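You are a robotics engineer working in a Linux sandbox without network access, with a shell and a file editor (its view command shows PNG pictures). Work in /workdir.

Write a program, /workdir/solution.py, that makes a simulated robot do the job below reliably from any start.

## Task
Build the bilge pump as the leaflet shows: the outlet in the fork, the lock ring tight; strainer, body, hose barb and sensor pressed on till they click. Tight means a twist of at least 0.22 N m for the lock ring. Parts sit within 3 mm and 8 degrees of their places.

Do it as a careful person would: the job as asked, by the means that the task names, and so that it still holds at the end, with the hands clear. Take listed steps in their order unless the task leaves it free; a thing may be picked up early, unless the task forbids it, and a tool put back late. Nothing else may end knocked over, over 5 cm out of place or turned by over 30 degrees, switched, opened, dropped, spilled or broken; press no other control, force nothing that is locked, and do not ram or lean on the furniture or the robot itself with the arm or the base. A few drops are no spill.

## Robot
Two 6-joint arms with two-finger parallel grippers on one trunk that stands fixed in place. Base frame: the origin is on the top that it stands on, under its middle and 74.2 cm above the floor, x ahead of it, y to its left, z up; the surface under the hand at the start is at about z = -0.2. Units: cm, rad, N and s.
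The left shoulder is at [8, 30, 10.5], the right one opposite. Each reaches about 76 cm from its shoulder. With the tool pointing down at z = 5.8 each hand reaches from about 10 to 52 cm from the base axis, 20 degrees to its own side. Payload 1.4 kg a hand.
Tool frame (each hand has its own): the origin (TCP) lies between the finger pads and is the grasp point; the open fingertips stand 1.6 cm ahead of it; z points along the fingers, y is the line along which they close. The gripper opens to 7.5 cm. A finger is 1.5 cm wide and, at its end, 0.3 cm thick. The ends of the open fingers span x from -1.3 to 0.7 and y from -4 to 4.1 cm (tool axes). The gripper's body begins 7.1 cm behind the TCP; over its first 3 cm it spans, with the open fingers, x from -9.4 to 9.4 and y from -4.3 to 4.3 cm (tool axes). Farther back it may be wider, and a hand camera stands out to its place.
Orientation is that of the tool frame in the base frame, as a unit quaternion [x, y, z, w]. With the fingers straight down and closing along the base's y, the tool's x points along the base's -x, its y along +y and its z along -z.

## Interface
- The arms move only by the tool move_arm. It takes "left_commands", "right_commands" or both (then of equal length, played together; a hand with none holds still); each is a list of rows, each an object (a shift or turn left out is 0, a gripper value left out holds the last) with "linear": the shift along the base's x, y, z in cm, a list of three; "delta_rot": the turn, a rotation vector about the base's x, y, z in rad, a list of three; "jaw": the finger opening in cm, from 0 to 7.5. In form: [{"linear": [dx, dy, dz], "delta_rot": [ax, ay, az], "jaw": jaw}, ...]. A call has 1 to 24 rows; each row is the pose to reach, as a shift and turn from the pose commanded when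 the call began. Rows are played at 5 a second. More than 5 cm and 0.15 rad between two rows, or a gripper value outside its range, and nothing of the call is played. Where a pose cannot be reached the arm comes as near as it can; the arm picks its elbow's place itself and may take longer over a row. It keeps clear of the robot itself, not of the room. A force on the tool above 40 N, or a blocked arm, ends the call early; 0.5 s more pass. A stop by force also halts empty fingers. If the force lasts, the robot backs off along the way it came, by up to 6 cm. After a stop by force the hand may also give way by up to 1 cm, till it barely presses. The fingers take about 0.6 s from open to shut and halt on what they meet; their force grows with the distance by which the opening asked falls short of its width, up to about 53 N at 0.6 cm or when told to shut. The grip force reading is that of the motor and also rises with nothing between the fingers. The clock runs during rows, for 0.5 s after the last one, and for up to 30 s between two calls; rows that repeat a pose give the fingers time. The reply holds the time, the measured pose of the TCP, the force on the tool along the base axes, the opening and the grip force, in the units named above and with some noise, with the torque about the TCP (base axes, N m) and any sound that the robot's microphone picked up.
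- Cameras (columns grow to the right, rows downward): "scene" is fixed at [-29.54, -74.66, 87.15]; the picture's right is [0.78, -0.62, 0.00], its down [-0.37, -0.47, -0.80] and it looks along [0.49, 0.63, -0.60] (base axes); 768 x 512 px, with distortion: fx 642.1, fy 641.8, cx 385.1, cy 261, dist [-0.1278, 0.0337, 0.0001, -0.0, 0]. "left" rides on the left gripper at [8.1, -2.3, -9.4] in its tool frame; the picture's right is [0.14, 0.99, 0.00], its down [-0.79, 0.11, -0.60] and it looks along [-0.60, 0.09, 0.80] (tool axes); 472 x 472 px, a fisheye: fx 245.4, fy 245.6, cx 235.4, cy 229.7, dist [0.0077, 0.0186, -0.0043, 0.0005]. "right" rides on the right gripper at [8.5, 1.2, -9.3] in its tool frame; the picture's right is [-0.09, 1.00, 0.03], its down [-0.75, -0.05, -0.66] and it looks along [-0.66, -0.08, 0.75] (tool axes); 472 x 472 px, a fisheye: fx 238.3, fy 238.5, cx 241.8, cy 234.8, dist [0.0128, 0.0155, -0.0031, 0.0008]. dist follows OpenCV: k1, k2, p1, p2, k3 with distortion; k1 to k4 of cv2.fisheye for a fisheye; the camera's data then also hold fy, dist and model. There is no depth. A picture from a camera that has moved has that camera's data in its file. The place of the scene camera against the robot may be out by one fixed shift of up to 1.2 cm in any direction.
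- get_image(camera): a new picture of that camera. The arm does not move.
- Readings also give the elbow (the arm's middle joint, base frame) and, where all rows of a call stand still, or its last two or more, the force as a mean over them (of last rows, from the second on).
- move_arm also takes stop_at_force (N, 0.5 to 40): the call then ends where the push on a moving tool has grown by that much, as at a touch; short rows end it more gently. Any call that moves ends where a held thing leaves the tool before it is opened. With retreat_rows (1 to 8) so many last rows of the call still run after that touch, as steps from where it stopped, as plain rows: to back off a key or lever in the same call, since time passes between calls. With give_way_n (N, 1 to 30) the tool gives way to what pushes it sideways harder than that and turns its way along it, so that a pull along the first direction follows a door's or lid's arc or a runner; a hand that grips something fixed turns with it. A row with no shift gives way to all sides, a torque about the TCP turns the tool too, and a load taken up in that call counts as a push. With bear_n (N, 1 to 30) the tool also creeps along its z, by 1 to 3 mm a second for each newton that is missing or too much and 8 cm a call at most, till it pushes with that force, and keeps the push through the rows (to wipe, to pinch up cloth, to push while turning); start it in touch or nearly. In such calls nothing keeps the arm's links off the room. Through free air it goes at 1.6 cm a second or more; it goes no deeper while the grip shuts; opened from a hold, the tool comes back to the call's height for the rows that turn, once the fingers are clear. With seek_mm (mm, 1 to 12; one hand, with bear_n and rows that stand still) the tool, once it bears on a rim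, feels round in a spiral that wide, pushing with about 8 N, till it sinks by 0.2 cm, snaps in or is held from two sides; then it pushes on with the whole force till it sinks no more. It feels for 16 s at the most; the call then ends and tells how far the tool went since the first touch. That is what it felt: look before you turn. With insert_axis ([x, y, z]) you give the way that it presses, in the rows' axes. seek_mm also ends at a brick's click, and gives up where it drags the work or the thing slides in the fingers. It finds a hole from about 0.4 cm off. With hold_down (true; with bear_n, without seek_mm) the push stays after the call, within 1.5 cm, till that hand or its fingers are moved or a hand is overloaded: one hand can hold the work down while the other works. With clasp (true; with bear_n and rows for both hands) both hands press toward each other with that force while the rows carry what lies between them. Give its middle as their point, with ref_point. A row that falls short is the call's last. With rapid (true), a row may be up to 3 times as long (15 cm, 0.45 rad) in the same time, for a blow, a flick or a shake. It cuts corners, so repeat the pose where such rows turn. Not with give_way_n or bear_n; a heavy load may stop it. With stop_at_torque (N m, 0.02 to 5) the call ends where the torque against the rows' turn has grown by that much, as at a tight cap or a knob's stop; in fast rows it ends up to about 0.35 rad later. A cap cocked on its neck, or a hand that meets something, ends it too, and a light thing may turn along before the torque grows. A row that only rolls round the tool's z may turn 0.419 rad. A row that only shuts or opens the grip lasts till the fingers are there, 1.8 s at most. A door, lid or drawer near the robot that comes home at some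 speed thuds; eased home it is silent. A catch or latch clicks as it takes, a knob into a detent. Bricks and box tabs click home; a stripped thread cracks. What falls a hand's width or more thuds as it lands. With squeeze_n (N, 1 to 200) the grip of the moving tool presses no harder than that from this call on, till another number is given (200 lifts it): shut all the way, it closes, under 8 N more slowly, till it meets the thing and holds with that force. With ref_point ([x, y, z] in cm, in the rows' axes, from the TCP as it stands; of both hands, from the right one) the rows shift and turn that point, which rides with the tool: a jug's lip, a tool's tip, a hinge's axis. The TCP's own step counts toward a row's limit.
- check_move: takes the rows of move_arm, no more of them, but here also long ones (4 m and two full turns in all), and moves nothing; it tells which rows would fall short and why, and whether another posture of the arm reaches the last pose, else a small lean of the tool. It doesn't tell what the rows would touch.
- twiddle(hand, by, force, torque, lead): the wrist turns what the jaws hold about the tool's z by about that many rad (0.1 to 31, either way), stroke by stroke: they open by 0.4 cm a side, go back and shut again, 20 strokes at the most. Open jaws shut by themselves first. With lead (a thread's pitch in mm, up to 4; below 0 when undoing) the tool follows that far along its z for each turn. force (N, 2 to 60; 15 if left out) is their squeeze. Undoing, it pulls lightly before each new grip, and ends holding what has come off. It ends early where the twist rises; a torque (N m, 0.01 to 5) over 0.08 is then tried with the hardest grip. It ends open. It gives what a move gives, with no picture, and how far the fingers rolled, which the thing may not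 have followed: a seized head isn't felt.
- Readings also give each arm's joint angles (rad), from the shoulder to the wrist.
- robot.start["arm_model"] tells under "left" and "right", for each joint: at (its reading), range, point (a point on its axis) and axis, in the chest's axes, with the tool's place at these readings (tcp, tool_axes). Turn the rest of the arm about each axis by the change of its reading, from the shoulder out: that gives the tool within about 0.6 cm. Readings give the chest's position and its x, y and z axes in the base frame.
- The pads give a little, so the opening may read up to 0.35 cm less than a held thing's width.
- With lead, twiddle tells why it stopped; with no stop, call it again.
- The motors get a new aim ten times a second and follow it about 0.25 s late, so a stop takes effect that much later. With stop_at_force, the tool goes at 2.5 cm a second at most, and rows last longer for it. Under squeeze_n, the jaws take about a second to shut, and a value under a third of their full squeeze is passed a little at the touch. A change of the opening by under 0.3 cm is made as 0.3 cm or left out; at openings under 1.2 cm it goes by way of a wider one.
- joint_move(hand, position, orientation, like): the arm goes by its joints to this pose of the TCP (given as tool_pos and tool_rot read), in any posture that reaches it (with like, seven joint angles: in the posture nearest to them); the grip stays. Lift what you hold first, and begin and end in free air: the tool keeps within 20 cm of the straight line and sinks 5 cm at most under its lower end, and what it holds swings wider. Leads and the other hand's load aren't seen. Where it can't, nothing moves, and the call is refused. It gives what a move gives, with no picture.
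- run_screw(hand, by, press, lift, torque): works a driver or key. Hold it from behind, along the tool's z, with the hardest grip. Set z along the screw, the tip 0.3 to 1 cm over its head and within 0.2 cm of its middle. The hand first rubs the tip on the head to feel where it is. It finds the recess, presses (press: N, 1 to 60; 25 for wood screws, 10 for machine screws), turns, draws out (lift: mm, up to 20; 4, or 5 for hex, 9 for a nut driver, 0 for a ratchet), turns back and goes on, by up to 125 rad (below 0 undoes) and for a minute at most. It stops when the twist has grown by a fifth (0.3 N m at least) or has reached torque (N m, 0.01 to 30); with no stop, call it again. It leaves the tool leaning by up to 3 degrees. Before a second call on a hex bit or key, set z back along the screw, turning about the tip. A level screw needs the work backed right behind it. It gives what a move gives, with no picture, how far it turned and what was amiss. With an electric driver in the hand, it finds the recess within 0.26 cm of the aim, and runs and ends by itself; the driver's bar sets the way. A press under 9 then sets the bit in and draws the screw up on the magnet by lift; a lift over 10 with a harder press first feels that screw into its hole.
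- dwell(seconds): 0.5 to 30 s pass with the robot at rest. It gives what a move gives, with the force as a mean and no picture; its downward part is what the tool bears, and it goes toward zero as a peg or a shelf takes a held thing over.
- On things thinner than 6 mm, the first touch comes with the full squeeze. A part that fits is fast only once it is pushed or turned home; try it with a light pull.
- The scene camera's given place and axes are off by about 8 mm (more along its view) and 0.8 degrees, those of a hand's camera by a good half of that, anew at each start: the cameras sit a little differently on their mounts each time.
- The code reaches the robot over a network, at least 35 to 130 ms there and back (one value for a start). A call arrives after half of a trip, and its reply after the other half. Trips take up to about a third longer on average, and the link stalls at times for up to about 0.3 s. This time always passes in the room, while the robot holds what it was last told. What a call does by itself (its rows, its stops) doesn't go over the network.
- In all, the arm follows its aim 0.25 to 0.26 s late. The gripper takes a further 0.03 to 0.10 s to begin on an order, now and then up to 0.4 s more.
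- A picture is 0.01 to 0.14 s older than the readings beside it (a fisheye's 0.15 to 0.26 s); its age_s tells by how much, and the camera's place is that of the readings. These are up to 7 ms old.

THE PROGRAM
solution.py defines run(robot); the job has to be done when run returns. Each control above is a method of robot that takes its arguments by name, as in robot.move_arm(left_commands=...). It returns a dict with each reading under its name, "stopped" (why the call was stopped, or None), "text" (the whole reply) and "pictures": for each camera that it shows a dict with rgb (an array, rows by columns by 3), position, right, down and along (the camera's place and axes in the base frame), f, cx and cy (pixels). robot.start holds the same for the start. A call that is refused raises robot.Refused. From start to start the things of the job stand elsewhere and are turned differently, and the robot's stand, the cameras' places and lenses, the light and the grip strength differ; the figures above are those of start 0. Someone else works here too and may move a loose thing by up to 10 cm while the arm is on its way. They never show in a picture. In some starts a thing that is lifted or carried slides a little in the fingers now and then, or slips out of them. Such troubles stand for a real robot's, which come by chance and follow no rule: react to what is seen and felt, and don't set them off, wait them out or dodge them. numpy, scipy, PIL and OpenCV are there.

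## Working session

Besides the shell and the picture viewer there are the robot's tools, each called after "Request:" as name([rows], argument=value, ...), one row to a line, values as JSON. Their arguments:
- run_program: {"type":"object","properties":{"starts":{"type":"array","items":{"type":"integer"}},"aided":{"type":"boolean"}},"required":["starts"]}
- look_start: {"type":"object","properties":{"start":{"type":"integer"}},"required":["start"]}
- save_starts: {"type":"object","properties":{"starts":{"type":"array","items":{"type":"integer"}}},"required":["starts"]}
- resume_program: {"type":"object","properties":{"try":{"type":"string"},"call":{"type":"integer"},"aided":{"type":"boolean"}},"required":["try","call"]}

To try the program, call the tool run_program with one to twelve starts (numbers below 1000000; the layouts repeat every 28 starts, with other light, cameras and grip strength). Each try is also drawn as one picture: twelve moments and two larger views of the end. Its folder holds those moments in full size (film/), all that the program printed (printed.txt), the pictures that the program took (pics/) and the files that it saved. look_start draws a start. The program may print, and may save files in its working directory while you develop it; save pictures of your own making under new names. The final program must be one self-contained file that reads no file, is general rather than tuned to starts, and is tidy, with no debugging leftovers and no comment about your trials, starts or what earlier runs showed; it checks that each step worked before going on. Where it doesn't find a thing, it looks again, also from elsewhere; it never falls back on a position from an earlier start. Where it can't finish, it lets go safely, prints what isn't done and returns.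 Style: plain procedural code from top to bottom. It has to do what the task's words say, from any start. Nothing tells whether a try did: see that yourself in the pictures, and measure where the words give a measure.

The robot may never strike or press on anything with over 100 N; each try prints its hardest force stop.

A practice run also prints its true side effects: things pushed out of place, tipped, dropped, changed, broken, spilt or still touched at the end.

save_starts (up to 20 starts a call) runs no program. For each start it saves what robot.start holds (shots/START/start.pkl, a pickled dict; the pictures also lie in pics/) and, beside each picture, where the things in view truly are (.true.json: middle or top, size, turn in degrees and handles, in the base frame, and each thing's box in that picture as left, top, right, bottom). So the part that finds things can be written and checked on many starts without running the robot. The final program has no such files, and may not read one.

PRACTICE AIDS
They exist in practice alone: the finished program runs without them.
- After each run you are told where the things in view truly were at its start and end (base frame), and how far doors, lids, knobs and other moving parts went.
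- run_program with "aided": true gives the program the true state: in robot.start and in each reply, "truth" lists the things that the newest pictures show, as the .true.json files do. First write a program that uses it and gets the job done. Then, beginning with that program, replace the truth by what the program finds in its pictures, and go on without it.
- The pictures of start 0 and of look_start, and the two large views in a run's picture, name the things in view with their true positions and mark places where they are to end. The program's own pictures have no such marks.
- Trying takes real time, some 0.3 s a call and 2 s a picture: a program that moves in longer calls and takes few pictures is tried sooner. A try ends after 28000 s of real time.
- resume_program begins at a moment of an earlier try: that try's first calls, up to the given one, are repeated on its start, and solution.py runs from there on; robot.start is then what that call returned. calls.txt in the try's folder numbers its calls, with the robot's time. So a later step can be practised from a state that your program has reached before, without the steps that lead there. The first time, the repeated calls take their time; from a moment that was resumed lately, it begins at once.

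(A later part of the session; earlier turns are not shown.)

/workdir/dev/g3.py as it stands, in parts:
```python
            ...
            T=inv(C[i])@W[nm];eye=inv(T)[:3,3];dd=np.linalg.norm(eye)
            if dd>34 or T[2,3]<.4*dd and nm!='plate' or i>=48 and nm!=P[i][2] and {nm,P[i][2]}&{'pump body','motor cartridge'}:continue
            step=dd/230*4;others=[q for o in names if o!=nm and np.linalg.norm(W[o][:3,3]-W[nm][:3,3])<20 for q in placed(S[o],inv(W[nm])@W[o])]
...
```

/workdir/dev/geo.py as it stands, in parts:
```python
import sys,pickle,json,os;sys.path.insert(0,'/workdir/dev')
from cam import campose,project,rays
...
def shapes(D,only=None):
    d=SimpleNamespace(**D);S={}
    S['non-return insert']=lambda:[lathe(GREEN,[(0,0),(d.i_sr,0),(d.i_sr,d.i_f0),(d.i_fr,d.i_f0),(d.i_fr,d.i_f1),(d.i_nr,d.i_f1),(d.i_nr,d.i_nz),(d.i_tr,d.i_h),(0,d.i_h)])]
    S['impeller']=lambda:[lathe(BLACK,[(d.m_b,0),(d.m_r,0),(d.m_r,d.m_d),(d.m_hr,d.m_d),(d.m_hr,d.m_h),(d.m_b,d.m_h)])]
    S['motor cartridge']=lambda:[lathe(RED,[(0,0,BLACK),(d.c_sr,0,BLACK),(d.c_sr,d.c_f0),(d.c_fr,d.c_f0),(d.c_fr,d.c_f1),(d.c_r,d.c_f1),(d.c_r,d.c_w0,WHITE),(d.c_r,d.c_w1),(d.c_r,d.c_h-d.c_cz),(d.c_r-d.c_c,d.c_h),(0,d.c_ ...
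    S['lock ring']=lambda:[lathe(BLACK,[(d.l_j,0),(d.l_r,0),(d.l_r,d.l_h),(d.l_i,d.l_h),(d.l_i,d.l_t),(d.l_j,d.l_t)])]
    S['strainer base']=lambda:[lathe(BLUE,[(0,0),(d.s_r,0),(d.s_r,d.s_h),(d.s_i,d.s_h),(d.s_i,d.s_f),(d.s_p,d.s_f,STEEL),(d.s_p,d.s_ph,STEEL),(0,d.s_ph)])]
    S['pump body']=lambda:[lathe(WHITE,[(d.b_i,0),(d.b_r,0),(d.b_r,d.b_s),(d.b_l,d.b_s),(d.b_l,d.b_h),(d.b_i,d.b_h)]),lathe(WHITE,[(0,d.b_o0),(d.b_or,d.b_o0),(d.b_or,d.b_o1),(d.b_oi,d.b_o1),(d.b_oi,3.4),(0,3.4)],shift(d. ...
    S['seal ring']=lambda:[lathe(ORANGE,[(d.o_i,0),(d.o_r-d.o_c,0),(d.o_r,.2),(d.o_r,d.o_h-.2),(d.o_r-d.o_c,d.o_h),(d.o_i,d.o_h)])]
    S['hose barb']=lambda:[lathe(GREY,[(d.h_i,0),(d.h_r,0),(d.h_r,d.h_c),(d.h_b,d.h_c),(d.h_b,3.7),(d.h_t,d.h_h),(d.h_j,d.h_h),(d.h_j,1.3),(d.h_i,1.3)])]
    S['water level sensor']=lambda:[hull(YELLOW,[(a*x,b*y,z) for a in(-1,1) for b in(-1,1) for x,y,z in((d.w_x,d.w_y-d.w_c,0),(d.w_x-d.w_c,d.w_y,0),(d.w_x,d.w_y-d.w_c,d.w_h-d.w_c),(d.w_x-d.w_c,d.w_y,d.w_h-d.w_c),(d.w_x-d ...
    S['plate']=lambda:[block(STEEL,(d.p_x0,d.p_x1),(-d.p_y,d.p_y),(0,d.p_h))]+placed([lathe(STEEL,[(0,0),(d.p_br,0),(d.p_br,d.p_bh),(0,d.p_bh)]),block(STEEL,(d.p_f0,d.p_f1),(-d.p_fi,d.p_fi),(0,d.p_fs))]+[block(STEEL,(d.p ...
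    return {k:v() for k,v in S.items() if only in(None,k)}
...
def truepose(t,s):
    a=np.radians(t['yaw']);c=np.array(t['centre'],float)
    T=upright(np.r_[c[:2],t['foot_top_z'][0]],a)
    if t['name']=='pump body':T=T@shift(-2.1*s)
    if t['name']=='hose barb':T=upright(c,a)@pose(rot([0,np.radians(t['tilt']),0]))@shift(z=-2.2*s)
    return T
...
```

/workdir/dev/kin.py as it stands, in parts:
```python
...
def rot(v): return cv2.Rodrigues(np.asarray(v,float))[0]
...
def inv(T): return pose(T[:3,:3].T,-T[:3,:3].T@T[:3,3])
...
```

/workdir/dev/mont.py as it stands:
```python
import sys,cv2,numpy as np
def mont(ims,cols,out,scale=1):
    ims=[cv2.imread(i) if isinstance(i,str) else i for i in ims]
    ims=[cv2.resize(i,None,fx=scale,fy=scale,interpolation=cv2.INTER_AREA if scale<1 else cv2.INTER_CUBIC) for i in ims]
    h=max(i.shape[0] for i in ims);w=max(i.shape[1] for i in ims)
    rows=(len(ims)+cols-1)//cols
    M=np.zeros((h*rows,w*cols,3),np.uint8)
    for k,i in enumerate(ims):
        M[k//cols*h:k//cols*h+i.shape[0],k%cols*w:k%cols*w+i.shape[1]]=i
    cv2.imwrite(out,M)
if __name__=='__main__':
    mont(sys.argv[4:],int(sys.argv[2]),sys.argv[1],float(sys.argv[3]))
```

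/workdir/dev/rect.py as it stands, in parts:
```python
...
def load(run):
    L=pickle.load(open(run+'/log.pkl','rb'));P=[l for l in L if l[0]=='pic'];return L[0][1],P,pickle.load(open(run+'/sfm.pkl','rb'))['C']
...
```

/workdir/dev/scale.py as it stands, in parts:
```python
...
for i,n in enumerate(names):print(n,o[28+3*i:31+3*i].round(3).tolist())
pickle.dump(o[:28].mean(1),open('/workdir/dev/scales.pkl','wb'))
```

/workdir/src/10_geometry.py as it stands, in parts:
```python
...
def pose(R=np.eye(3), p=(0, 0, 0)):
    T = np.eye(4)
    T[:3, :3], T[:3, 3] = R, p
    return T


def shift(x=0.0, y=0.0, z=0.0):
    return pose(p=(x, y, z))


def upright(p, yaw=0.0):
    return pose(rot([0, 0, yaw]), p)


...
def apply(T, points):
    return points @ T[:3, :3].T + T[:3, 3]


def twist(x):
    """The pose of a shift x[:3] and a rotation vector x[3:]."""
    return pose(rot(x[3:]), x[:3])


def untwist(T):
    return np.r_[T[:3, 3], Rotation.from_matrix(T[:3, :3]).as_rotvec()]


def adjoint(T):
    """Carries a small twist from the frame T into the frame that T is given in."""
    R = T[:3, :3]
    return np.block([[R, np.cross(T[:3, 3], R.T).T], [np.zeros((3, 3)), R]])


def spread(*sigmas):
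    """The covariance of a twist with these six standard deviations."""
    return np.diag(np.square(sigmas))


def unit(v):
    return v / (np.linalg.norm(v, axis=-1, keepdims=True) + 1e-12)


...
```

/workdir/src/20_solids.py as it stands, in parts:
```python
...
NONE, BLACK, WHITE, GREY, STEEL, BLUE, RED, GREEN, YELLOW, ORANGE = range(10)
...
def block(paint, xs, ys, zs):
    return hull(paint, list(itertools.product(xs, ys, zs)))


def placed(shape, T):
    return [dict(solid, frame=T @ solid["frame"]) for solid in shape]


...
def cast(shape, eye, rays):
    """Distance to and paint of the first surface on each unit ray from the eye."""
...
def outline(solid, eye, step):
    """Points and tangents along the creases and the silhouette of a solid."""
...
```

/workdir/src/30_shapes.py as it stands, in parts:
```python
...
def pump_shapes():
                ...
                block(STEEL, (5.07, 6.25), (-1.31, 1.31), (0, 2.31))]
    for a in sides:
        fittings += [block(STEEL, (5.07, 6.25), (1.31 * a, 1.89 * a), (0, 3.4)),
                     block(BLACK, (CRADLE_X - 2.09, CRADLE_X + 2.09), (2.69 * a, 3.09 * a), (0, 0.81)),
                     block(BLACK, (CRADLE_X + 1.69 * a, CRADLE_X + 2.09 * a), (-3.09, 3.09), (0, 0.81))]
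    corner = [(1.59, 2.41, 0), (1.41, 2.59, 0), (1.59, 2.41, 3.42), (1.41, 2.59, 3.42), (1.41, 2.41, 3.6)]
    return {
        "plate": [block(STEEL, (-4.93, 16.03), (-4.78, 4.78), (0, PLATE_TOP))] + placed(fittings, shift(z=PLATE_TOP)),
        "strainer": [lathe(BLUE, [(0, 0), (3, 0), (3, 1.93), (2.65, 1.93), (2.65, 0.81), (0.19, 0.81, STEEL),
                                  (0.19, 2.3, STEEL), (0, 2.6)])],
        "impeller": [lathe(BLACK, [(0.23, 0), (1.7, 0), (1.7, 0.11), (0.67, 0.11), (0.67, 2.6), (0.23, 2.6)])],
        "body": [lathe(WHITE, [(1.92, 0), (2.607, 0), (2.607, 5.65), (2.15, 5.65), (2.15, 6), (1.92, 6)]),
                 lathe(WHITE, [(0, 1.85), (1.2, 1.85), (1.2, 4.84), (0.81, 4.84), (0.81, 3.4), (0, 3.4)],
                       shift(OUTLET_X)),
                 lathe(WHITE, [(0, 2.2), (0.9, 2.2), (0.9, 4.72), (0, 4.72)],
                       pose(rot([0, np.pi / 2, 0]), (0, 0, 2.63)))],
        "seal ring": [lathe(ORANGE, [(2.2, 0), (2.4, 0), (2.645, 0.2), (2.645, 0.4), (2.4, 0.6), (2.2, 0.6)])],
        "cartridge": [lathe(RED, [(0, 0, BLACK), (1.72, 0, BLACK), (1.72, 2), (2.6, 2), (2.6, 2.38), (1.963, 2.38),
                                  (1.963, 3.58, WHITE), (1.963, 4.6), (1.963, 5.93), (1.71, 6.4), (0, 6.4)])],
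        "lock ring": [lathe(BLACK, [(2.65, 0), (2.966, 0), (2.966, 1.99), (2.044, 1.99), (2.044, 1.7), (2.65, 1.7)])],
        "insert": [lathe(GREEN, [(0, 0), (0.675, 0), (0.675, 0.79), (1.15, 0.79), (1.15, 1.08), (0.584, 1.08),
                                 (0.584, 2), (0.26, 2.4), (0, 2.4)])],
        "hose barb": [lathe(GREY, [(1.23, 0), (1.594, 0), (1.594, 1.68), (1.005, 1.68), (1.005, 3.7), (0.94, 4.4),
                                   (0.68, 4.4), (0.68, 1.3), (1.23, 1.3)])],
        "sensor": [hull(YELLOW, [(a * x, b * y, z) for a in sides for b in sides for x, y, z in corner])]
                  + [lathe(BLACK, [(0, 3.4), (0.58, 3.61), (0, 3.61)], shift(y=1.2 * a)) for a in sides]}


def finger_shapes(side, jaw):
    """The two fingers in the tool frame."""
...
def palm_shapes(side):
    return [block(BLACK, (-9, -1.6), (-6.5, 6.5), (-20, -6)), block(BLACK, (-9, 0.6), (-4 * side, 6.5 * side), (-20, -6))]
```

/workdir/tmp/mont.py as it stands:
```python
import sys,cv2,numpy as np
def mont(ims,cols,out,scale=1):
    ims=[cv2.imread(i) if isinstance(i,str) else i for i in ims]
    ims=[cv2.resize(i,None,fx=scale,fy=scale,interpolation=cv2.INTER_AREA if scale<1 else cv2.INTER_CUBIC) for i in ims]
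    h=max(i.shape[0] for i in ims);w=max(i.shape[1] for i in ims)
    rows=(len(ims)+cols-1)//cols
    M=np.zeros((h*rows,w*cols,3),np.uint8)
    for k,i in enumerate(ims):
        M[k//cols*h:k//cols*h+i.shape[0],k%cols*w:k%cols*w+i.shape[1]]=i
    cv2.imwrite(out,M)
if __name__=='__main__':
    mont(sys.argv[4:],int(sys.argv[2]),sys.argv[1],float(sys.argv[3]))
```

View /workdir/tmp/m2.png

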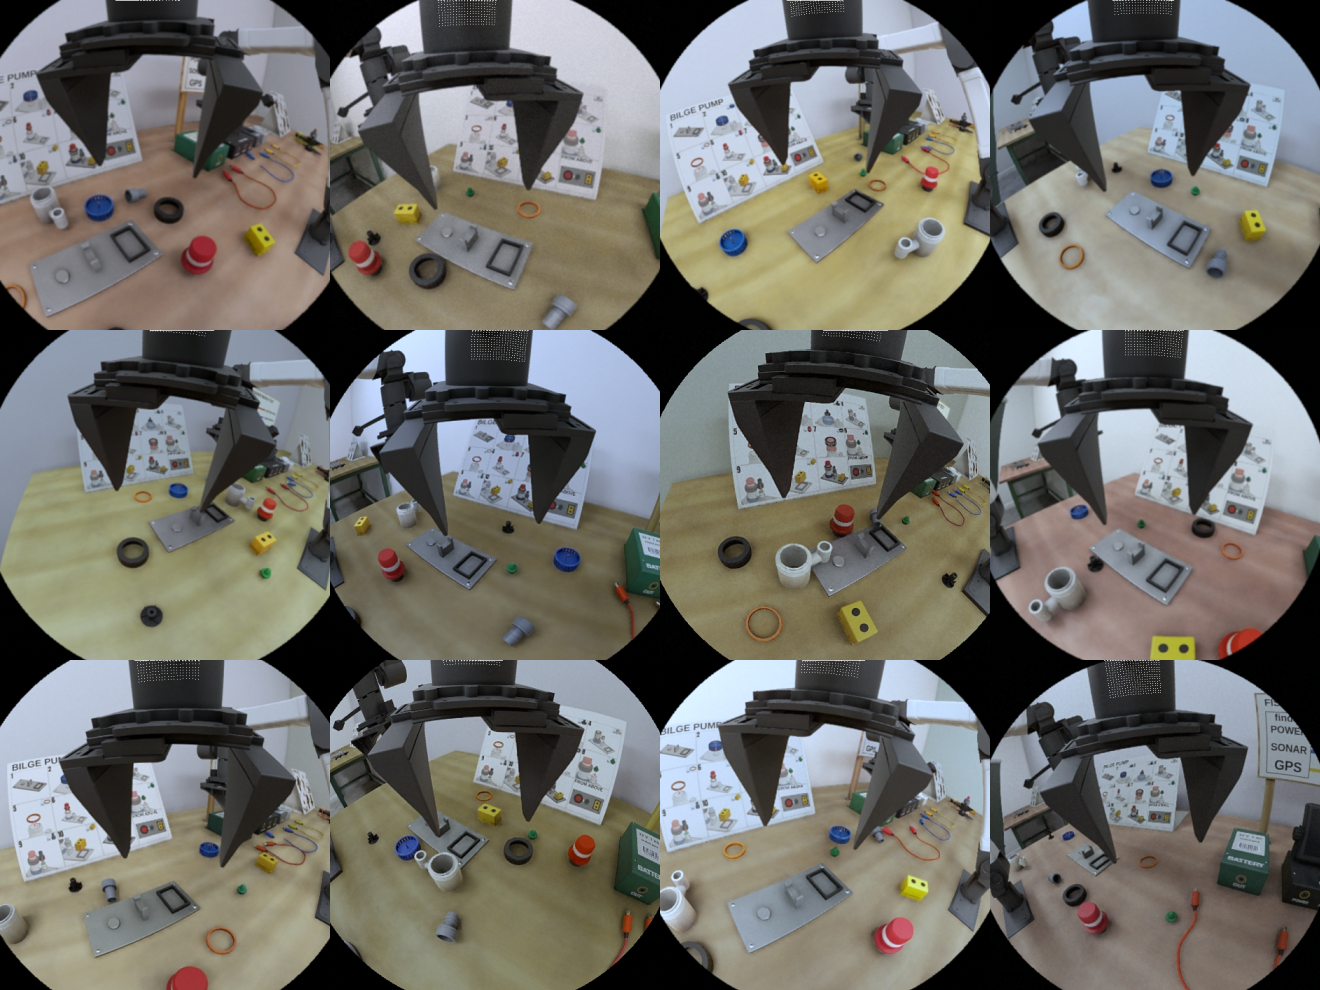

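```bash
cd /workdir && cat > src/40_kinematics.py <<'E'
# ---------------------------------------------------------------- arms and their calibration
# The joint readings are off by errors that are learnt from pictures of the plate. The estimate
# holds the plate (x, y, z, yaw), the log of the scale, and five rows of six errors for each arm:
# joint offsets, sag, backlash, the twist of its base and the twist of its tool.

JOINTS = [0, 1, 3, 4, 5, 6]
DOWN = np.diag([-1.0, 1, -1])
ERROR_SIGMAS = np.array([[0.02, 0.02, 0.02, 0.04, 0.04, 0.04], [1e-4, 0.02, 0.02, 0.02, 0.01, 1e-4], [0.002] * 6,
                         [0.4] * 3 + [0.007] * 3, [0.06] * 3 + [0.004] * 3])


def frame_of(axes, position):
    u, _, v = np.linalg.svd(np.array(axes, float).T)
    return pose(u @ v, position)


def camera_reading(picture):
    return frame_of([picture["right"], picture["down"], picture["along"]], picture["position"])


def make_arm(start, name, first_error):
    model, chest = start["arm_model"][name], np.array(start["chest position"])
    at, limits, points, axes = (np.array(model[key])[JOINTS] for key in ("at", "range", "point", "axis"))
    tool = frame_of(model["tool_axes"], model["tcp"] + chest)
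    mount = inv(tool) @ camera_reading(start["pictures"][name])
    return SimpleNamespace(name=name, side=1 if name == "left" else -1, at=at, limits=limits, points=points + chest,
                           axes=unit(axes), tool=tool, given_mount=mount, mount=mount, gains=np.ones(3), wood=None,
                           errors=slice(first_error, first_error + ERROR_SIGMAS.size), q=at.copy(), aim=at.copy(),
                           play=np.zeros(6), jaw=start[name + "_gripper_width"], held=None)


def forward(arm, q):
    """The tool's pose and Jacobian at these joint angles."""
    T, axes, points = np.eye(4), [], []
    for axis, point, angle in zip(arm.axes, arm.points, q - arm.at):
        axes.append(T[:3, :3] @ axis)
        points.append(apply(T, point))
        R = rot(axis * angle)
        T = T @ pose(R, point - R @ point)
    T = T @ arm.tool
    return T, np.vstack([np.cross(axes, T[:3, 3] - points).T, np.transpose(axes)])


def angle_about(axis, a, b):
    return np.arctan2(np.linalg.det([axis, a, b]), a @ b - (axis @ a) * (axis @ b))


def inverse(arm, T):
    """The joint angles of a tool pose, or None beyond the arm's length."""
    base, shoulder, elbow, wrist, p4, p5 = arm.points
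    up, pitch_axis, _, _, yaw_axis, roll_axis = arm.axes
    centre = p5 + roll_axis * ((p4 - p5) @ roll_axis)
    motion = T @ inv(arm.tool)
    swing = angle_about(up, centre - base, apply(motion, centre) - base)
    back = rot(-up * swing)
    M, normal = back @ motion[:3, :3], np.cross(pitch_axis, [roll_axis, back @ motion[:3, :3] @ roll_axis])
    new_yaw_axis = unit(normal[1]) * np.sign(normal[0] @ yaw_axis)
    pitch = angle_about(pitch_axis, yaw_axis, new_yaw_axis)
    pitched = rot(pitch_axis * pitch)
    span = back @ (apply(motion, centre) - base) + base + pitched @ (wrist - centre) - shoulder
    upper, fore = elbow - shoulder, wrist - elbow
    cosine = (span @ span - upper @ upper - fore @ fore) / (2 * np.sqrt((upper @ upper) * (fore @ fore)))
    if abs(cosine) > 1:
        return None
    bend = np.arccos(cosine) - angle_about(pitch_axis, upper, fore)
    lean = angle_about(pitch_axis, upper + rot(pitch_axis * bend) @ fore, span)
    return arm.at + [swing, lean, bend, pitch - lean - bend,
                     angle_about(yaw_axis, roll_axis, pitched.T @ M @ roll_axis),
                     angle_about(roll_axis, M.T @ new_yaw_axis, yaw_axis)]


def joint_room(arm, q):
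    return -1.0 if q is None else min((q - arm.limits[:, 0]).min(), (arm.limits[:, 1] - q).min())


def gravity_levers(arm, q):
    T, J = forward(arm, q)
    weight = T[:3, :3] @ [-4.4, 0, -14]
    return (J[2] + J[3] * weight[1] - J[4] * weight[0]) / 30


def true_tool(arm, estimate, q, play):
    offsets, sag, backlash, base, tool = estimate[arm.errors].reshape(-1, 6)
    return twist(base) @ forward(arm, q + offsets + sag * gravity_levers(arm, q) + backlash * play)[0] @ twist(tool)


def tool_pose(job, arm):
    return true_tool(arm, job.estimate, arm.q, arm.play)


def joints_for(job, arm, T, play=0):
    """The joint readings at which the tool truly has the pose T, or None."""
    offsets, sag, backlash, base, tool = job.estimate[arm.errors].reshape(-1, 6)
    q = inverse(arm, inv(twist(base)) @ T @ inv(twist(tool)))
    return None if q is None else q - offsets - sag * gravity_levers(arm, q - offsets) - backlash * play


def plate_pose(estimate):
    return upright(estimate[:3], estimate[3])


def camera_pose(view, estimate):
    return true_tool(view.arm, estimate, view.q, view.play) @ view.arm.mount


def plate_in_view(job, view):
    """Where a view should show the plate, the Jacobian of that by the estimate, and its noise."""
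    def predict(estimate):
        T = inv(camera_pose(view, estimate)) @ plate_pose(estimate)
        return pose(T[:3, :3], T[:3, 3] * job.scale / np.exp(estimate[4]))

    T, J = predict(job.estimate), np.zeros((6, len(job.estimate)))
    for i in np.r_[0:5, view.arm.errors]:
        J[:, i] = untwist(inv(T) @ predict(job.estimate + 1e-5 * np.eye(len(job.estimate))[i])) / 1e-5
    A = adjoint(inv(T))
    return T, J, A @ spread(0.05, 0.05, 0.05, 0.003, 0.003, 0.003) @ A.T


def learn(job, view, sighting):
    """One Kalman step on the estimate from a sighting of the plate."""
    prior = job.estimate
    for _ in range(3):
        T, J, noise = plate_in_view(job, view)
        gain = job.cov @ J.T @ np.linalg.inv(J @ job.cov @ J.T + noise + sighting.cov)
        job.estimate = prior + gain @ (untwist(inv(T) @ sighting.pose) + J @ (job.estimate - prior))
    job.cov = job.cov - gain @ J @ job.cov
    job.cov = (job.cov + job.cov.T) / 2


E
cat > src/50_vision.py <<'E'
# ---------------------------------------------------------------- fitting shapes to pictures
# Poses here are given in the camera's frame, and their covariances in the shape's own frame.

PIXEL = 1 / 240


def project(lens, X):
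    r = np.hypot(X[..., 0], X[..., 1]) + 1e-9
    angle = np.arctan2(r, X[..., 2])
    k, a = [float(c) for c in lens["dist"]], angle * angle
    d = angle * (1 + a * (k[0] + a * (k[1] + a * (k[2] + a * k[3])))) / r
    return np.stack([lens["cx"] + lens["f"] * d * X[..., 0], lens["cy"] + lens["fy"] * d * X[..., 1]], -1)


def sample(view, image, X, mode=cv2.INTER_LINEAR):
    """The image's values towards the points X (rows by columns by 3)."""
    return cv2.remap(image, project(view.lens, X.astype(np.float32)).astype(np.float32), None, mode)


def ramp(x, zero, one):
    return np.clip((x - zero) / (one - zero), 0, 1)


def paint_maps(rgb, wood):
    """How much each pixel looks like each paint, from 0 to 255; NONE stands for the bare table."""
    hue, saturation, value = cv2.split(cv2.cvtColor(rgb + 6, cv2.COLOR_RGB2HSV))
    tint = (rgb + 6) / (rgb + 6).mean(2, keepdims=True) - 1
    woody = tint @ wood / (wood @ wood)
    table = ramp(np.linalg.norm(tint - wood, axis=2) / (0.05 + 0.3 * np.linalg.norm(wood)), 1.3, 0.7)
    value = value / np.median(value[table >= min(0.9, table.max())])
    wood_saturation = 1 - (1 + wood.min()) / (1 + wood.max())
    vivid = ramp(saturation, max(wood_saturation + 0.05, 0.4), max(wood_saturation + 0.17, 0.6))
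    plain = ramp(woody, 0.75, 0.35) * ramp(saturation, 0.45, 0.3)

    def hued(middle, width):
        return ramp(np.abs((hue - middle + 180) % 360 - 180), width + 8, width)

    maps = {NONE: table * ramp(value, 0.3, 0.5),
            BLACK: ramp(value, 0.65, 0.4) * ramp(saturation, 0.65, 0.5),
            WHITE: plain * ramp(value, 0.45, 0.8),
            GREY: plain * ramp(value, 0.15, 0.35) * ramp(value, 1.5, 1.1),
            STEEL: plain * ramp(value, 0.3, 0.5),
            BLUE: hued(222, 25) * ramp(saturation, 0.25, 0.45),
            RED: hued(358, 14) * ramp(saturation, 0.4, 0.6),
            GREEN: hued(140, 35) * ramp(saturation, 0.25, 0.45),
            YELLOW: hued(50, 14) * vivid * ramp(value, 0.4, 0.7),
            ORANGE: hued(24, 13) * vivid * ramp(value, 0.4, 0.7)}
    return {paint: (255 * m).astype(np.uint8) for paint, m in maps.items()}


def make_view(arm, picture):
    rgb = picture["rgb"].astype(np.float32) * arm.gains.astype(np.float32)
    lit = np.zeros(rgb.shape[:2], np.uint8)
    cv2.fillConvexPoly(lit, cv2.convexHull(cv2.findNonZero(np.uint8(cv2.blur(rgb.max(2), (5, 5)) > 35))), 1)
    lit = cv2.erode(lit, np.ones((11, 11)), borderValue=0)
    return SimpleNamespace(
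        arm=arm, lens=picture, lit=lit, q=inverse(arm, camera_reading(picture) @ inv(arm.given_mount)),
        play=arm.play.copy(), paints=paint_maps(cv2.GaussianBlur(rgb, None, 0.7), arm.wood),
        lab=cv2.cvtColor(rgb / 280, cv2.COLOR_RGB2Lab) * np.float32([1, 1.3, 1.3]),
        hand=placed(finger_shapes(arm.side, arm.jaw) + palm_shapes(arm.side), inv(arm.mount)))


def in_sight(view, blockers, X, margin):
    """Which of the points X lie in the picture, over margin pixels away from anything in front."""
    rays, distance = unit(X), np.linalg.norm(X, axis=1)
    around = unit(rays + margin * PIXEL * np.array([[[1, 1, 0]], [[1, -1, 0]], [[-1, 1, 0]], [[-1, -1, 0]]]))
    depth = cast(blockers, np.zeros(3), around.reshape(-1, 3))[0].reshape(4, -1).min(0)
    column, row = np.clip(project(view.lens, X), 0, np.array(view.lit.shape[::-1]) - 1).astype(int).T
    return (depth > distance) & (view.lit[row, column] > 0)


def edgelets(view, shape, blockers, backdrop, step):
    """The visible edge points of a shape: where they are, their normals and the paints on both sides."""
    eye = np.zeros(3)
    points, tangents = (np.vstack(a) for a in zip(*[outline(solid, eye, step) for solid in shape]))
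    rays, distance = unit(points), np.linalg.norm(points, axis=1)
    normals = unit(np.cross(rays, tangents))
    depth, paint = (a.reshape(3, -1) for a in
                    cast(shape + backdrop, eye, np.vstack([rays - 2e-4 * normals, rays + 2e-4 * normals, rays])))
    keep = np.flatnonzero((np.abs(depth[:2].min(0) - distance) < 0.3) & (depth[2] > distance - 0.02))
    whole = len(keep)
    keep = keep[in_sight(view, blockers, points[keep], 2.5)]
    return SimpleNamespace(points=points[keep], rays=rays[keep], normals=normals[keep], distance=distance[keep],
                           paints=paint[:2, keep], seen=len(keep) / max(whole, 1))


def paint_scores(view, shape, T, twists, blockers, backdrop, width):
    """How well the picture's colours match the shape at each of the twisted poses, from -1 to 1."""
    solids = placed(shape, T)
    edges = edgelets(view, solids, blockers, backdrop, 6 * PIXEL * np.linalg.norm(T[:3, 3]))
    border = np.flatnonzero(edges.paints[0] != edges.paints[1])
    border = border[::1 + len(border) // 90]
    scores, total = np.zeros(len(twists)), 1e-9
    if len(border) < 6:
        return scores
    offsets = np.array([-width, -(width + 1) / 2, -1.2, 1.2, (width + 1) / 2, width])[:, None, None] * PIXEL
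    X = (unit(edges.rays[border] + offsets * edges.normals[border]) * edges.distance[border, None]).reshape(-1, 3)
    X = X[in_sight(view, blockers, X, 1.5)]
    own, labels = cast(solids, np.zeros(3), unit(X))[1], cast(solids + backdrop, np.zeros(3), unit(X))[1]
    turns = T[:3, :3] @ Rotation.from_rotvec(twists[:, 3:]).as_matrix()
    moved = apply(inv(T), X) @ turns.transpose(0, 2, 1) + apply(T, twists[:, :3])[:, None]
    pixels = project(view.lens, moved.astype(np.float32)).astype(np.float32)
    for paint in set(own) - {NONE}:
        inside = labels == paint
        if 3 < inside.sum() < len(labels) - 3:
            values = cv2.remap(view.paints[paint], pixels, None, cv2.INTER_LINEAR) / np.float32(255)
            scores += inside.sum() * (values[:, inside].mean(1) - values[:, ~inside].mean(1))
            total += inside.sum()
    return scores / total


def search(view, shape, guesses, cov, blockers, backdrop):
    """The pose near one of the guesses at which the colours match best."""
    random = np.random.default_rng(0)
    trials = [(0, T, cov) for T in guesses]
    for width, kept in ((9, 3), (6, 2), (4, 1), (3, 1)):
        for i, (_, T, C) in enumerate(trials):
            twists = random.multivariate_normal(np.zeros(6), C, 300, method="eigh", check_valid="ignore")
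            twists[0] = 0
            scores = paint_scores(view, shape, T, twists, blockers, backdrop, width)
            best = twists[np.argsort(-scores, kind="stable")[:15]]
            trials[i] = scores.max(), T @ twist(best[0]), np.cov(best.T) + 0.1 * C
        trials = sorted(trials, key=lambda trial: -trial[0])[:kept]
    return trials[0][1]


def edge_offsets(view, edges, reach):
    """For each edgelet the offset in pixels to the likeliest edge of the picture, and a weight."""
    steps = np.arange(-np.ceil(2 * reach) - 2, np.ceil(2 * reach) + 2.1, 0.5)
    X = edges.rays[:, None] + edges.normals[:, None] * steps[:, None] * PIXEL
    along = np.cross(edges.normals, edges.rays)[:, None] * 1.5 * PIXEL
    lab = sum(sample(view, view.lab, X + k * along, cv2.INTER_CUBIC) for k in (-1, 0, 1)) / 3
    slope = np.linalg.norm(lab[:, 4:] + lab[:, 3:-1] - lab[:, 1:-3] - lab[:, :-4], axis=2) / 3
    left, middle, right, steps = slope[:, :-2], slope[:, 1:-1], slope[:, 2:], steps[3:-3]
    merit = (middle >= left) * (middle > right) * middle ** 2.5 / (middle ** 2 + 16) * np.exp(-0.5 * (steps / reach) ** 2)
    best = np.arange(len(merit)), merit.argmax(1)
    a, b, c = left[best], middle[best], right[best]
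    offsets = steps[best[1]] + 0.5 * np.clip(0.5 * (a - c) / (a - 2 * b + c - 1e-9), -1, 1)
    return offsets, (merit[best] > 0) * b ** 2 / (b ** 2 + 9) * np.exp(-0.5 * (offsets / reach) ** 2)


def fit(view, shape, guesses, cov, blockers, backdrop=(), coarse=True):
    """Finds a shape near one of the guessed poses: by its colours first, then by its edges."""
    backdrop = list(backdrop)
    T = search(view, shape, guesses, cov, blockers, backdrop) if coarse else guesses[0]
    prior = min(guesses, key=lambda guess: np.linalg.norm(untwist(inv(T) @ guess)[3:]))
    stiffness = np.linalg.inv(cov + 1e-9 * np.eye(6))
    for reach in (2.5, 1.7, 1.2, 1.0, 1.0):
        edges = edgelets(view, placed(shape, T), blockers, backdrop, 3 * PIXEL * np.linalg.norm(T[:3, 3]))
        if len(edges.points) < 10:
            return SimpleNamespace(pose=T, cov=cov, seen=0, colour=0, edges=0, score=0, count=0)
        offsets, weights = edge_offsets(view, edges, reach)
        border = np.where(edges.paints[0] != edges.paints[1], 1, 0.4)
        normals = edges.normals @ T[:3, :3]
        J = np.c_[normals, np.cross(apply(inv(T), edges.points), normals)] / (PIXEL * edges.distance[:, None])
        information = J.T @ (J * (weights * border)[:, None])
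        pull = J.T @ (weights * border * offsets) + stiffness @ untwist(inv(T) @ prior)
        T = T @ twist(np.linalg.solve(information + stiffness, pull))
    colour = paint_scores(view, shape, T, np.zeros((1, 6)), blockers, backdrop, 4)[0]
    support = np.average(weights, weights=border)
    return SimpleNamespace(pose=T, cov=np.linalg.inv(information + 0.1 * np.eye(6)), seen=edges.seen, colour=colour,
                           edges=support, score=max(colour, 0) * support, count=len(weights))


def calibrate_camera(arm, picture):
    """White balance from the gripper's housing, the table's tint, and the camera's place from the fingers."""
    view, rgb = SimpleNamespace(lens=picture), picture["rgb"].astype(np.float32)
    housing = np.array([[(-1.8, y, z) for y in np.linspace(-1, 1, 15)] for z in np.linspace(-12, -10, 15)])
    grey = sample(view, rgb, apply(inv(arm.mount), housing)).mean((0, 1)) / [1.04, 1, 0.95]
    arm.gains = grey.mean() / grey
    eye = camera_reading(picture)
    ground = np.array([[(x, y, -eye[2, 3]) for x in np.linspace(0, 12, 30)] for y in np.linspace(-10, 10, 30)])
    colours = sample(view, rgb, ground @ eye[:3, :3]) * arm.gains + 6
    arm.wood = np.median(colours / colours.mean(2, keepdims=True) - 1, (0, 1)).astype(np.float32)
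    view, T = make_view(arm, picture), inv(arm.given_mount)
    fingers = finger_shapes(arm.side, arm.jaw)
    cuff = [block(BLACK, (-9, 0.7), (4.8 * arm.side, 7 * arm.side), (-7, -4.3))]
    edges = edgelets(view, placed(fingers, T), placed(palm_shapes(arm.side), T), [], 0.35)
    border = edges.paints[0] != edges.paints[1]
    outward = (edges.normals * np.where(edges.paints[1] == NONE, 0.12, -0.12)[:, None])[border]
    shifts = np.array(list(itertools.product(np.arange(-1.44, 1.45, 0.12), repeat=3)))
    brightness = np.log(cv2.GaussianBlur(view.lab[..., 0], None, 1) + 8)
    outer, inner = (sample(view, brightness, edges.points[border] + k * outward + shifts[:, None]) for k in (1, -1))
    T = shift(*shifts[np.clip(outer - inner, -0.2, 0.5).sum(1).argmax()]) @ T
    for _ in range(2):
        found = fit(view, fingers, [T], spread(0.3, 0.3, 0.3, 0.004, 0.004, 0.004),
                    placed(palm_shapes(arm.side) + cuff, T), coarse=False)
        T = found.pose
    arm.mount = inv(T)
    return found


E
cat >> src/20_solids.py <<'E'
def scaled(shape, s):
    solids = []
    for solid in shape:
        grown = {key: solid[key] * s for key in ("profile", "edges", "middle", "radius") if key in solid}
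        if "planes" in solid:
            grown["planes"] = solid["planes"] * [1, 1, 1, s]
        solids.append(dict(solid, frame=pose(solid["frame"][:3, :3], solid["frame"][:3, 3] * s), **grown))
    return solids


E
cat > dev/lib.py <<'E'
import sys,pickle,glob,os;sys.path.insert(0,'/workdir/dev')
for f in sorted(glob.glob('/workdir/src/*.py')):exec(compile(open(f).read(),f,'exec'))
from mont import mont
np.set_printoptions(suppress=True,linewidth=200,precision=3);cv2.setNumThreads(1)
TN={'impeller':'impeller','seal ring':'seal ring','motor cartridge':'cartridge','strainer base':'strainer','pump body':'body','lock ring':'lock ring','hose barb':'hose barb','water level sensor':'sensor','non-return insert':'insert'}
SC=pickle.load(open('/workdir/dev/scales.pkl','rb'))
def truepose(t,s):
    a=np.radians(t['yaw']);c=np.array(t['centre'],float)
    T=upright(np.r_[c[:2],t['foot_top_z'][0]],a)
    if t['name']=='pump body':T=T@shift(-2.1*s)
    if t['name']=='hose barb':T=upright(c,a)@pose(rot([0,np.radians(t['tilt']),0]))@shift(z=-2.2*s)
    return T
def canvas(view,z=2):return cv2.resize(view.lens['rgb'][...,::-1],None,fx=z,fy=z,interpolation=cv2.INTER_CUBIC)
def draw(im,view,shape,T,col=(255,0,255),z=2,blockers=None):
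    e=edgelets(view,placed(shape,T),view.hand if blockers is None else blockers,[],3*PIXEL*np.linalg.norm(T[:3,3]))
    for x,y in (project(view.lens,e.points)+.5)*z-.5:cv2.circle(im,(int(x*8),int(y*8)),7,col,-1,cv2.LINE_AA,3)
E
cat > tmp/a.py <<'E'
exec(open('dev/lib.py').read())
M=pickle.load(open('dev/mounts.pkl','rb'))
st=pickle.load(open(f'shots/0/start.pkl','rb'));rng=np.random.default_rng(0)
for h in('left','right'):
    arm=make_arm(st,h,5);t=time.time();E=[]
    for i in range(200):
        q=arm.at+rng.normal(size=6)*.3;E.append(inverse(arm,forward(arm,q)[0])-q)
    print(np.abs(E).max(0)*1000,(time.time()-t)/200)
E=[];t=time.time()
for s in range(40):
    st=pickle.load(open(f'shots/{s}/start.pkl','rb'))
    for h in('left','right'):
        arm=make_arm(st,h,5);f=calibrate_camera(arm,st['pictures'][h]);E.append(np.r_[untwist(arm.mount@inv(M[s,h])),f.edges,f.colour,arm.wood])
E=np.array(E);print(E.mean(0),E.std(0),E.min(0),E.max(0),(time.time()-t)/80,sep='\n')
E
OMP_NUM_THREADS=1 python3 tmp/a.py
```

```text
[0.062 0.051 0.214 0.295 0.041 0.136] 0.00020794749259948732
[0.06  0.192 0.375 0.274 0.054 0.124] 0.00021305561065673828/workdir/src/50_vision.py:170: RuntimeWarning: invalid value encountered in divide
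  arm.gains = grey.mean() / grey
Traceback (most recent call last):
  File "/workdir/tmp/a.py", line 13, in <module>
    arm=make_arm(st,h,5);f=calibrate_camera(arm,st['pictures'][h]);E.append(np.r_[untwist(arm.mount@inv(M[s,h])),f.edges,f.colour,arm.wood])
                           ~~~~~~~~~~~~~~~~^^^^^^^^^^^^^^^^^^^^^^^
  File "/workdir/src/50_vision.py", line 175, in calibrate_camera
    view, T = make_view(arm, picture), inv(arm.given_mount)
              ~~~~~~~~~^^^^^^^^^^^^^^
  File "/workdir/src/50_vision.py", line 54, in make_view
    cv2.fillConvexPoly(lit, cv2.convexHull(cv2.findNonZero(np.uint8(cv2.blur(rgb.max(2), (5, 5)) > 35))), 1)
                            ~~~~~~~~~~~~~~^^^^^^^^^^^^^^^^^^^^^^^^^^^^^^^^^^^^^^^^^^^^^^^^^^^^^^^^^^^^^^
cv2.error: OpenCV(4.12.0) /io/opencv/modules/imgproc/src/convhull.cpp:143: error: (-215:Assertion failed) total >= 0 && (depth == CV_32F || depth == CV_32S) in function 'convexHull'
```

```bash
cd /workdir && sed -i 's/np.linspace(-12, -10, 15)/np.linspace(-12, -8.5, 25)/' src/50_vision.py && OMP_NUM_THREADS=1 python3 tmp/a.py; cat > tmp/b.py <<'E'
exec(open('dev/lib.py').read())
o=[]
for s in range(40):
    st=pickle.load(open(f'shots/{s}/start.pkl','rb'))
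    for h in('left','right'):
        p=st['pictures'][h];m=cv2.blur(p['rgb'].max(2),(3,3))>40;(x,y),r=cv2.minEnclosingCircle(cv2.findNonZero(m.astype(np.uint8)));o.append((x,y,r,x-p['cx'],y-p['cy'],p['f'],r/p['f']))
o=np.array(o);print(o.mean(0),o.std(0),o.min(0),o.max(0),sep='\n')
E
python3 tmp/b.py
```

```text
[0.062 0.051 0.214 0.295 0.041 0.136] 0.00021344900131225586
[0.06  0.192 0.375 0.274 0.054 0.124] 0.00020575881004333496
[-0.153  0.003 -0.043 -0.    -0.    -0.     0.69   0.691  0.193  0.033 -0.227]
[0.124 0.042 0.19  0.003 0.002 0.002 0.094 0.185 0.045 0.038 0.058]
[-1.13  -0.071 -0.85  -0.01  -0.003 -0.007  0.196  0.001  0.06  -0.044 -0.366]
[ 0.354  0.363  1.428  0.005  0.01   0.004  0.778  0.95   0.286  0.134 -0.073]
0.2010653704404831
[236.425 235.04  270.209   0.025   0.047 228.709   1.182]
[ 6.826  5.646 10.726  0.176  0.134 10.206  0.031]
[221.714 221.833 252.128  -0.492  -0.211 207.7     1.125]
[250.402 246.929 292.632   0.4     0.559 245.5     1.266]
```

```bash
cd /workdir && python3 - <<'E'
s=open('src/50_vision.py').read()
a=s.index("    lit = np.zeros");b=s.index("    return SimpleNamespace(\n        arm=arm")
s=s[:a]+s[b:]
s=s.replace("lens=picture, lit=lit, q","lens=picture, q")
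a=s.index("    column, row =");b=s.index("def edgelets")
s=s[:a]+'''    pixels = project(view.lens, X)
    framed = ((pixels > 4) & (pixels < np.array(view.lab.shape[1::-1]) - 5)).all(1)
    return (depth > distance) & framed & (rays[:, 2] > np.cos(FIELD))


'''+s[b:]
s=s.replace("PIXEL = 1 / 240","PIXEL, FIELD = 1 / 240, 1.07  # rad: one pixel, and the fisheye's usable half angle")
open('src/50_vision.py','w').write(s)
E
cat > tmp/a.py <<'E'
exec(open('dev/lib.py').read())
M=pickle.load(open('dev/mounts.pkl','rb'))
E=[];ims=[]
for s in range(40):
    st=pickle.load(open(f'shots/{s}/start.pkl','rb'))
    for h in('left','right'):
        arm=make_arm(st,h,5);f=calibrate_camera(arm,st['pictures'][h]);e=np.r_[untwist(arm.mount@inv(M[s,h])),f.edges,f.colour];E.append(e)
        if f.edges<.6 or np.abs(e[:3]-[-.13,0,-.1]).max()>.2 or f.colour<.2:
            print(s,h,e,untwist(inv(arm.given_mount)@arm.mount)[:3]);v=make_view(arm,st['pictures'][h]);im=canvas(v);draw(im,v,finger_shapes(arm.side,7.5),f.pose,blockers=[]);ims.append(im[::-1,::-1])
E=np.array(E);print(np.median(E,0),E.std(0))
if ims:mont(ims[:8],4,'tmp/m1.png',.45)
E
OMP_NUM_THREADS=1 python3 tmp/a.py
```

```text
11 left [-0.137  0.003 -0.098  0.    -0.001  0.001  0.718  0.001] [ 0.105 -0.388 -0.056]
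11 right [-0.14  -0.012 -0.084 -0.003 -0.003 -0.006  0.21   0.096] [-1.223 -0.244 -0.625]
28 right [ 0.354 -0.071 -0.85   0.001 -0.003 -0.     0.366  0.488] [ 0.128  0.618 -1.336]
39 right [-1.13   0.363  1.428 -0.01   0.01   0.002  0.196  0.126] [0.804 1.395 1.097]
[-0.147 -0.001 -0.044 -0.    -0.    -0.     0.711  0.711] [0.124 0.042 0.19  0.003 0.002 0.002 0.094 0.185]
```

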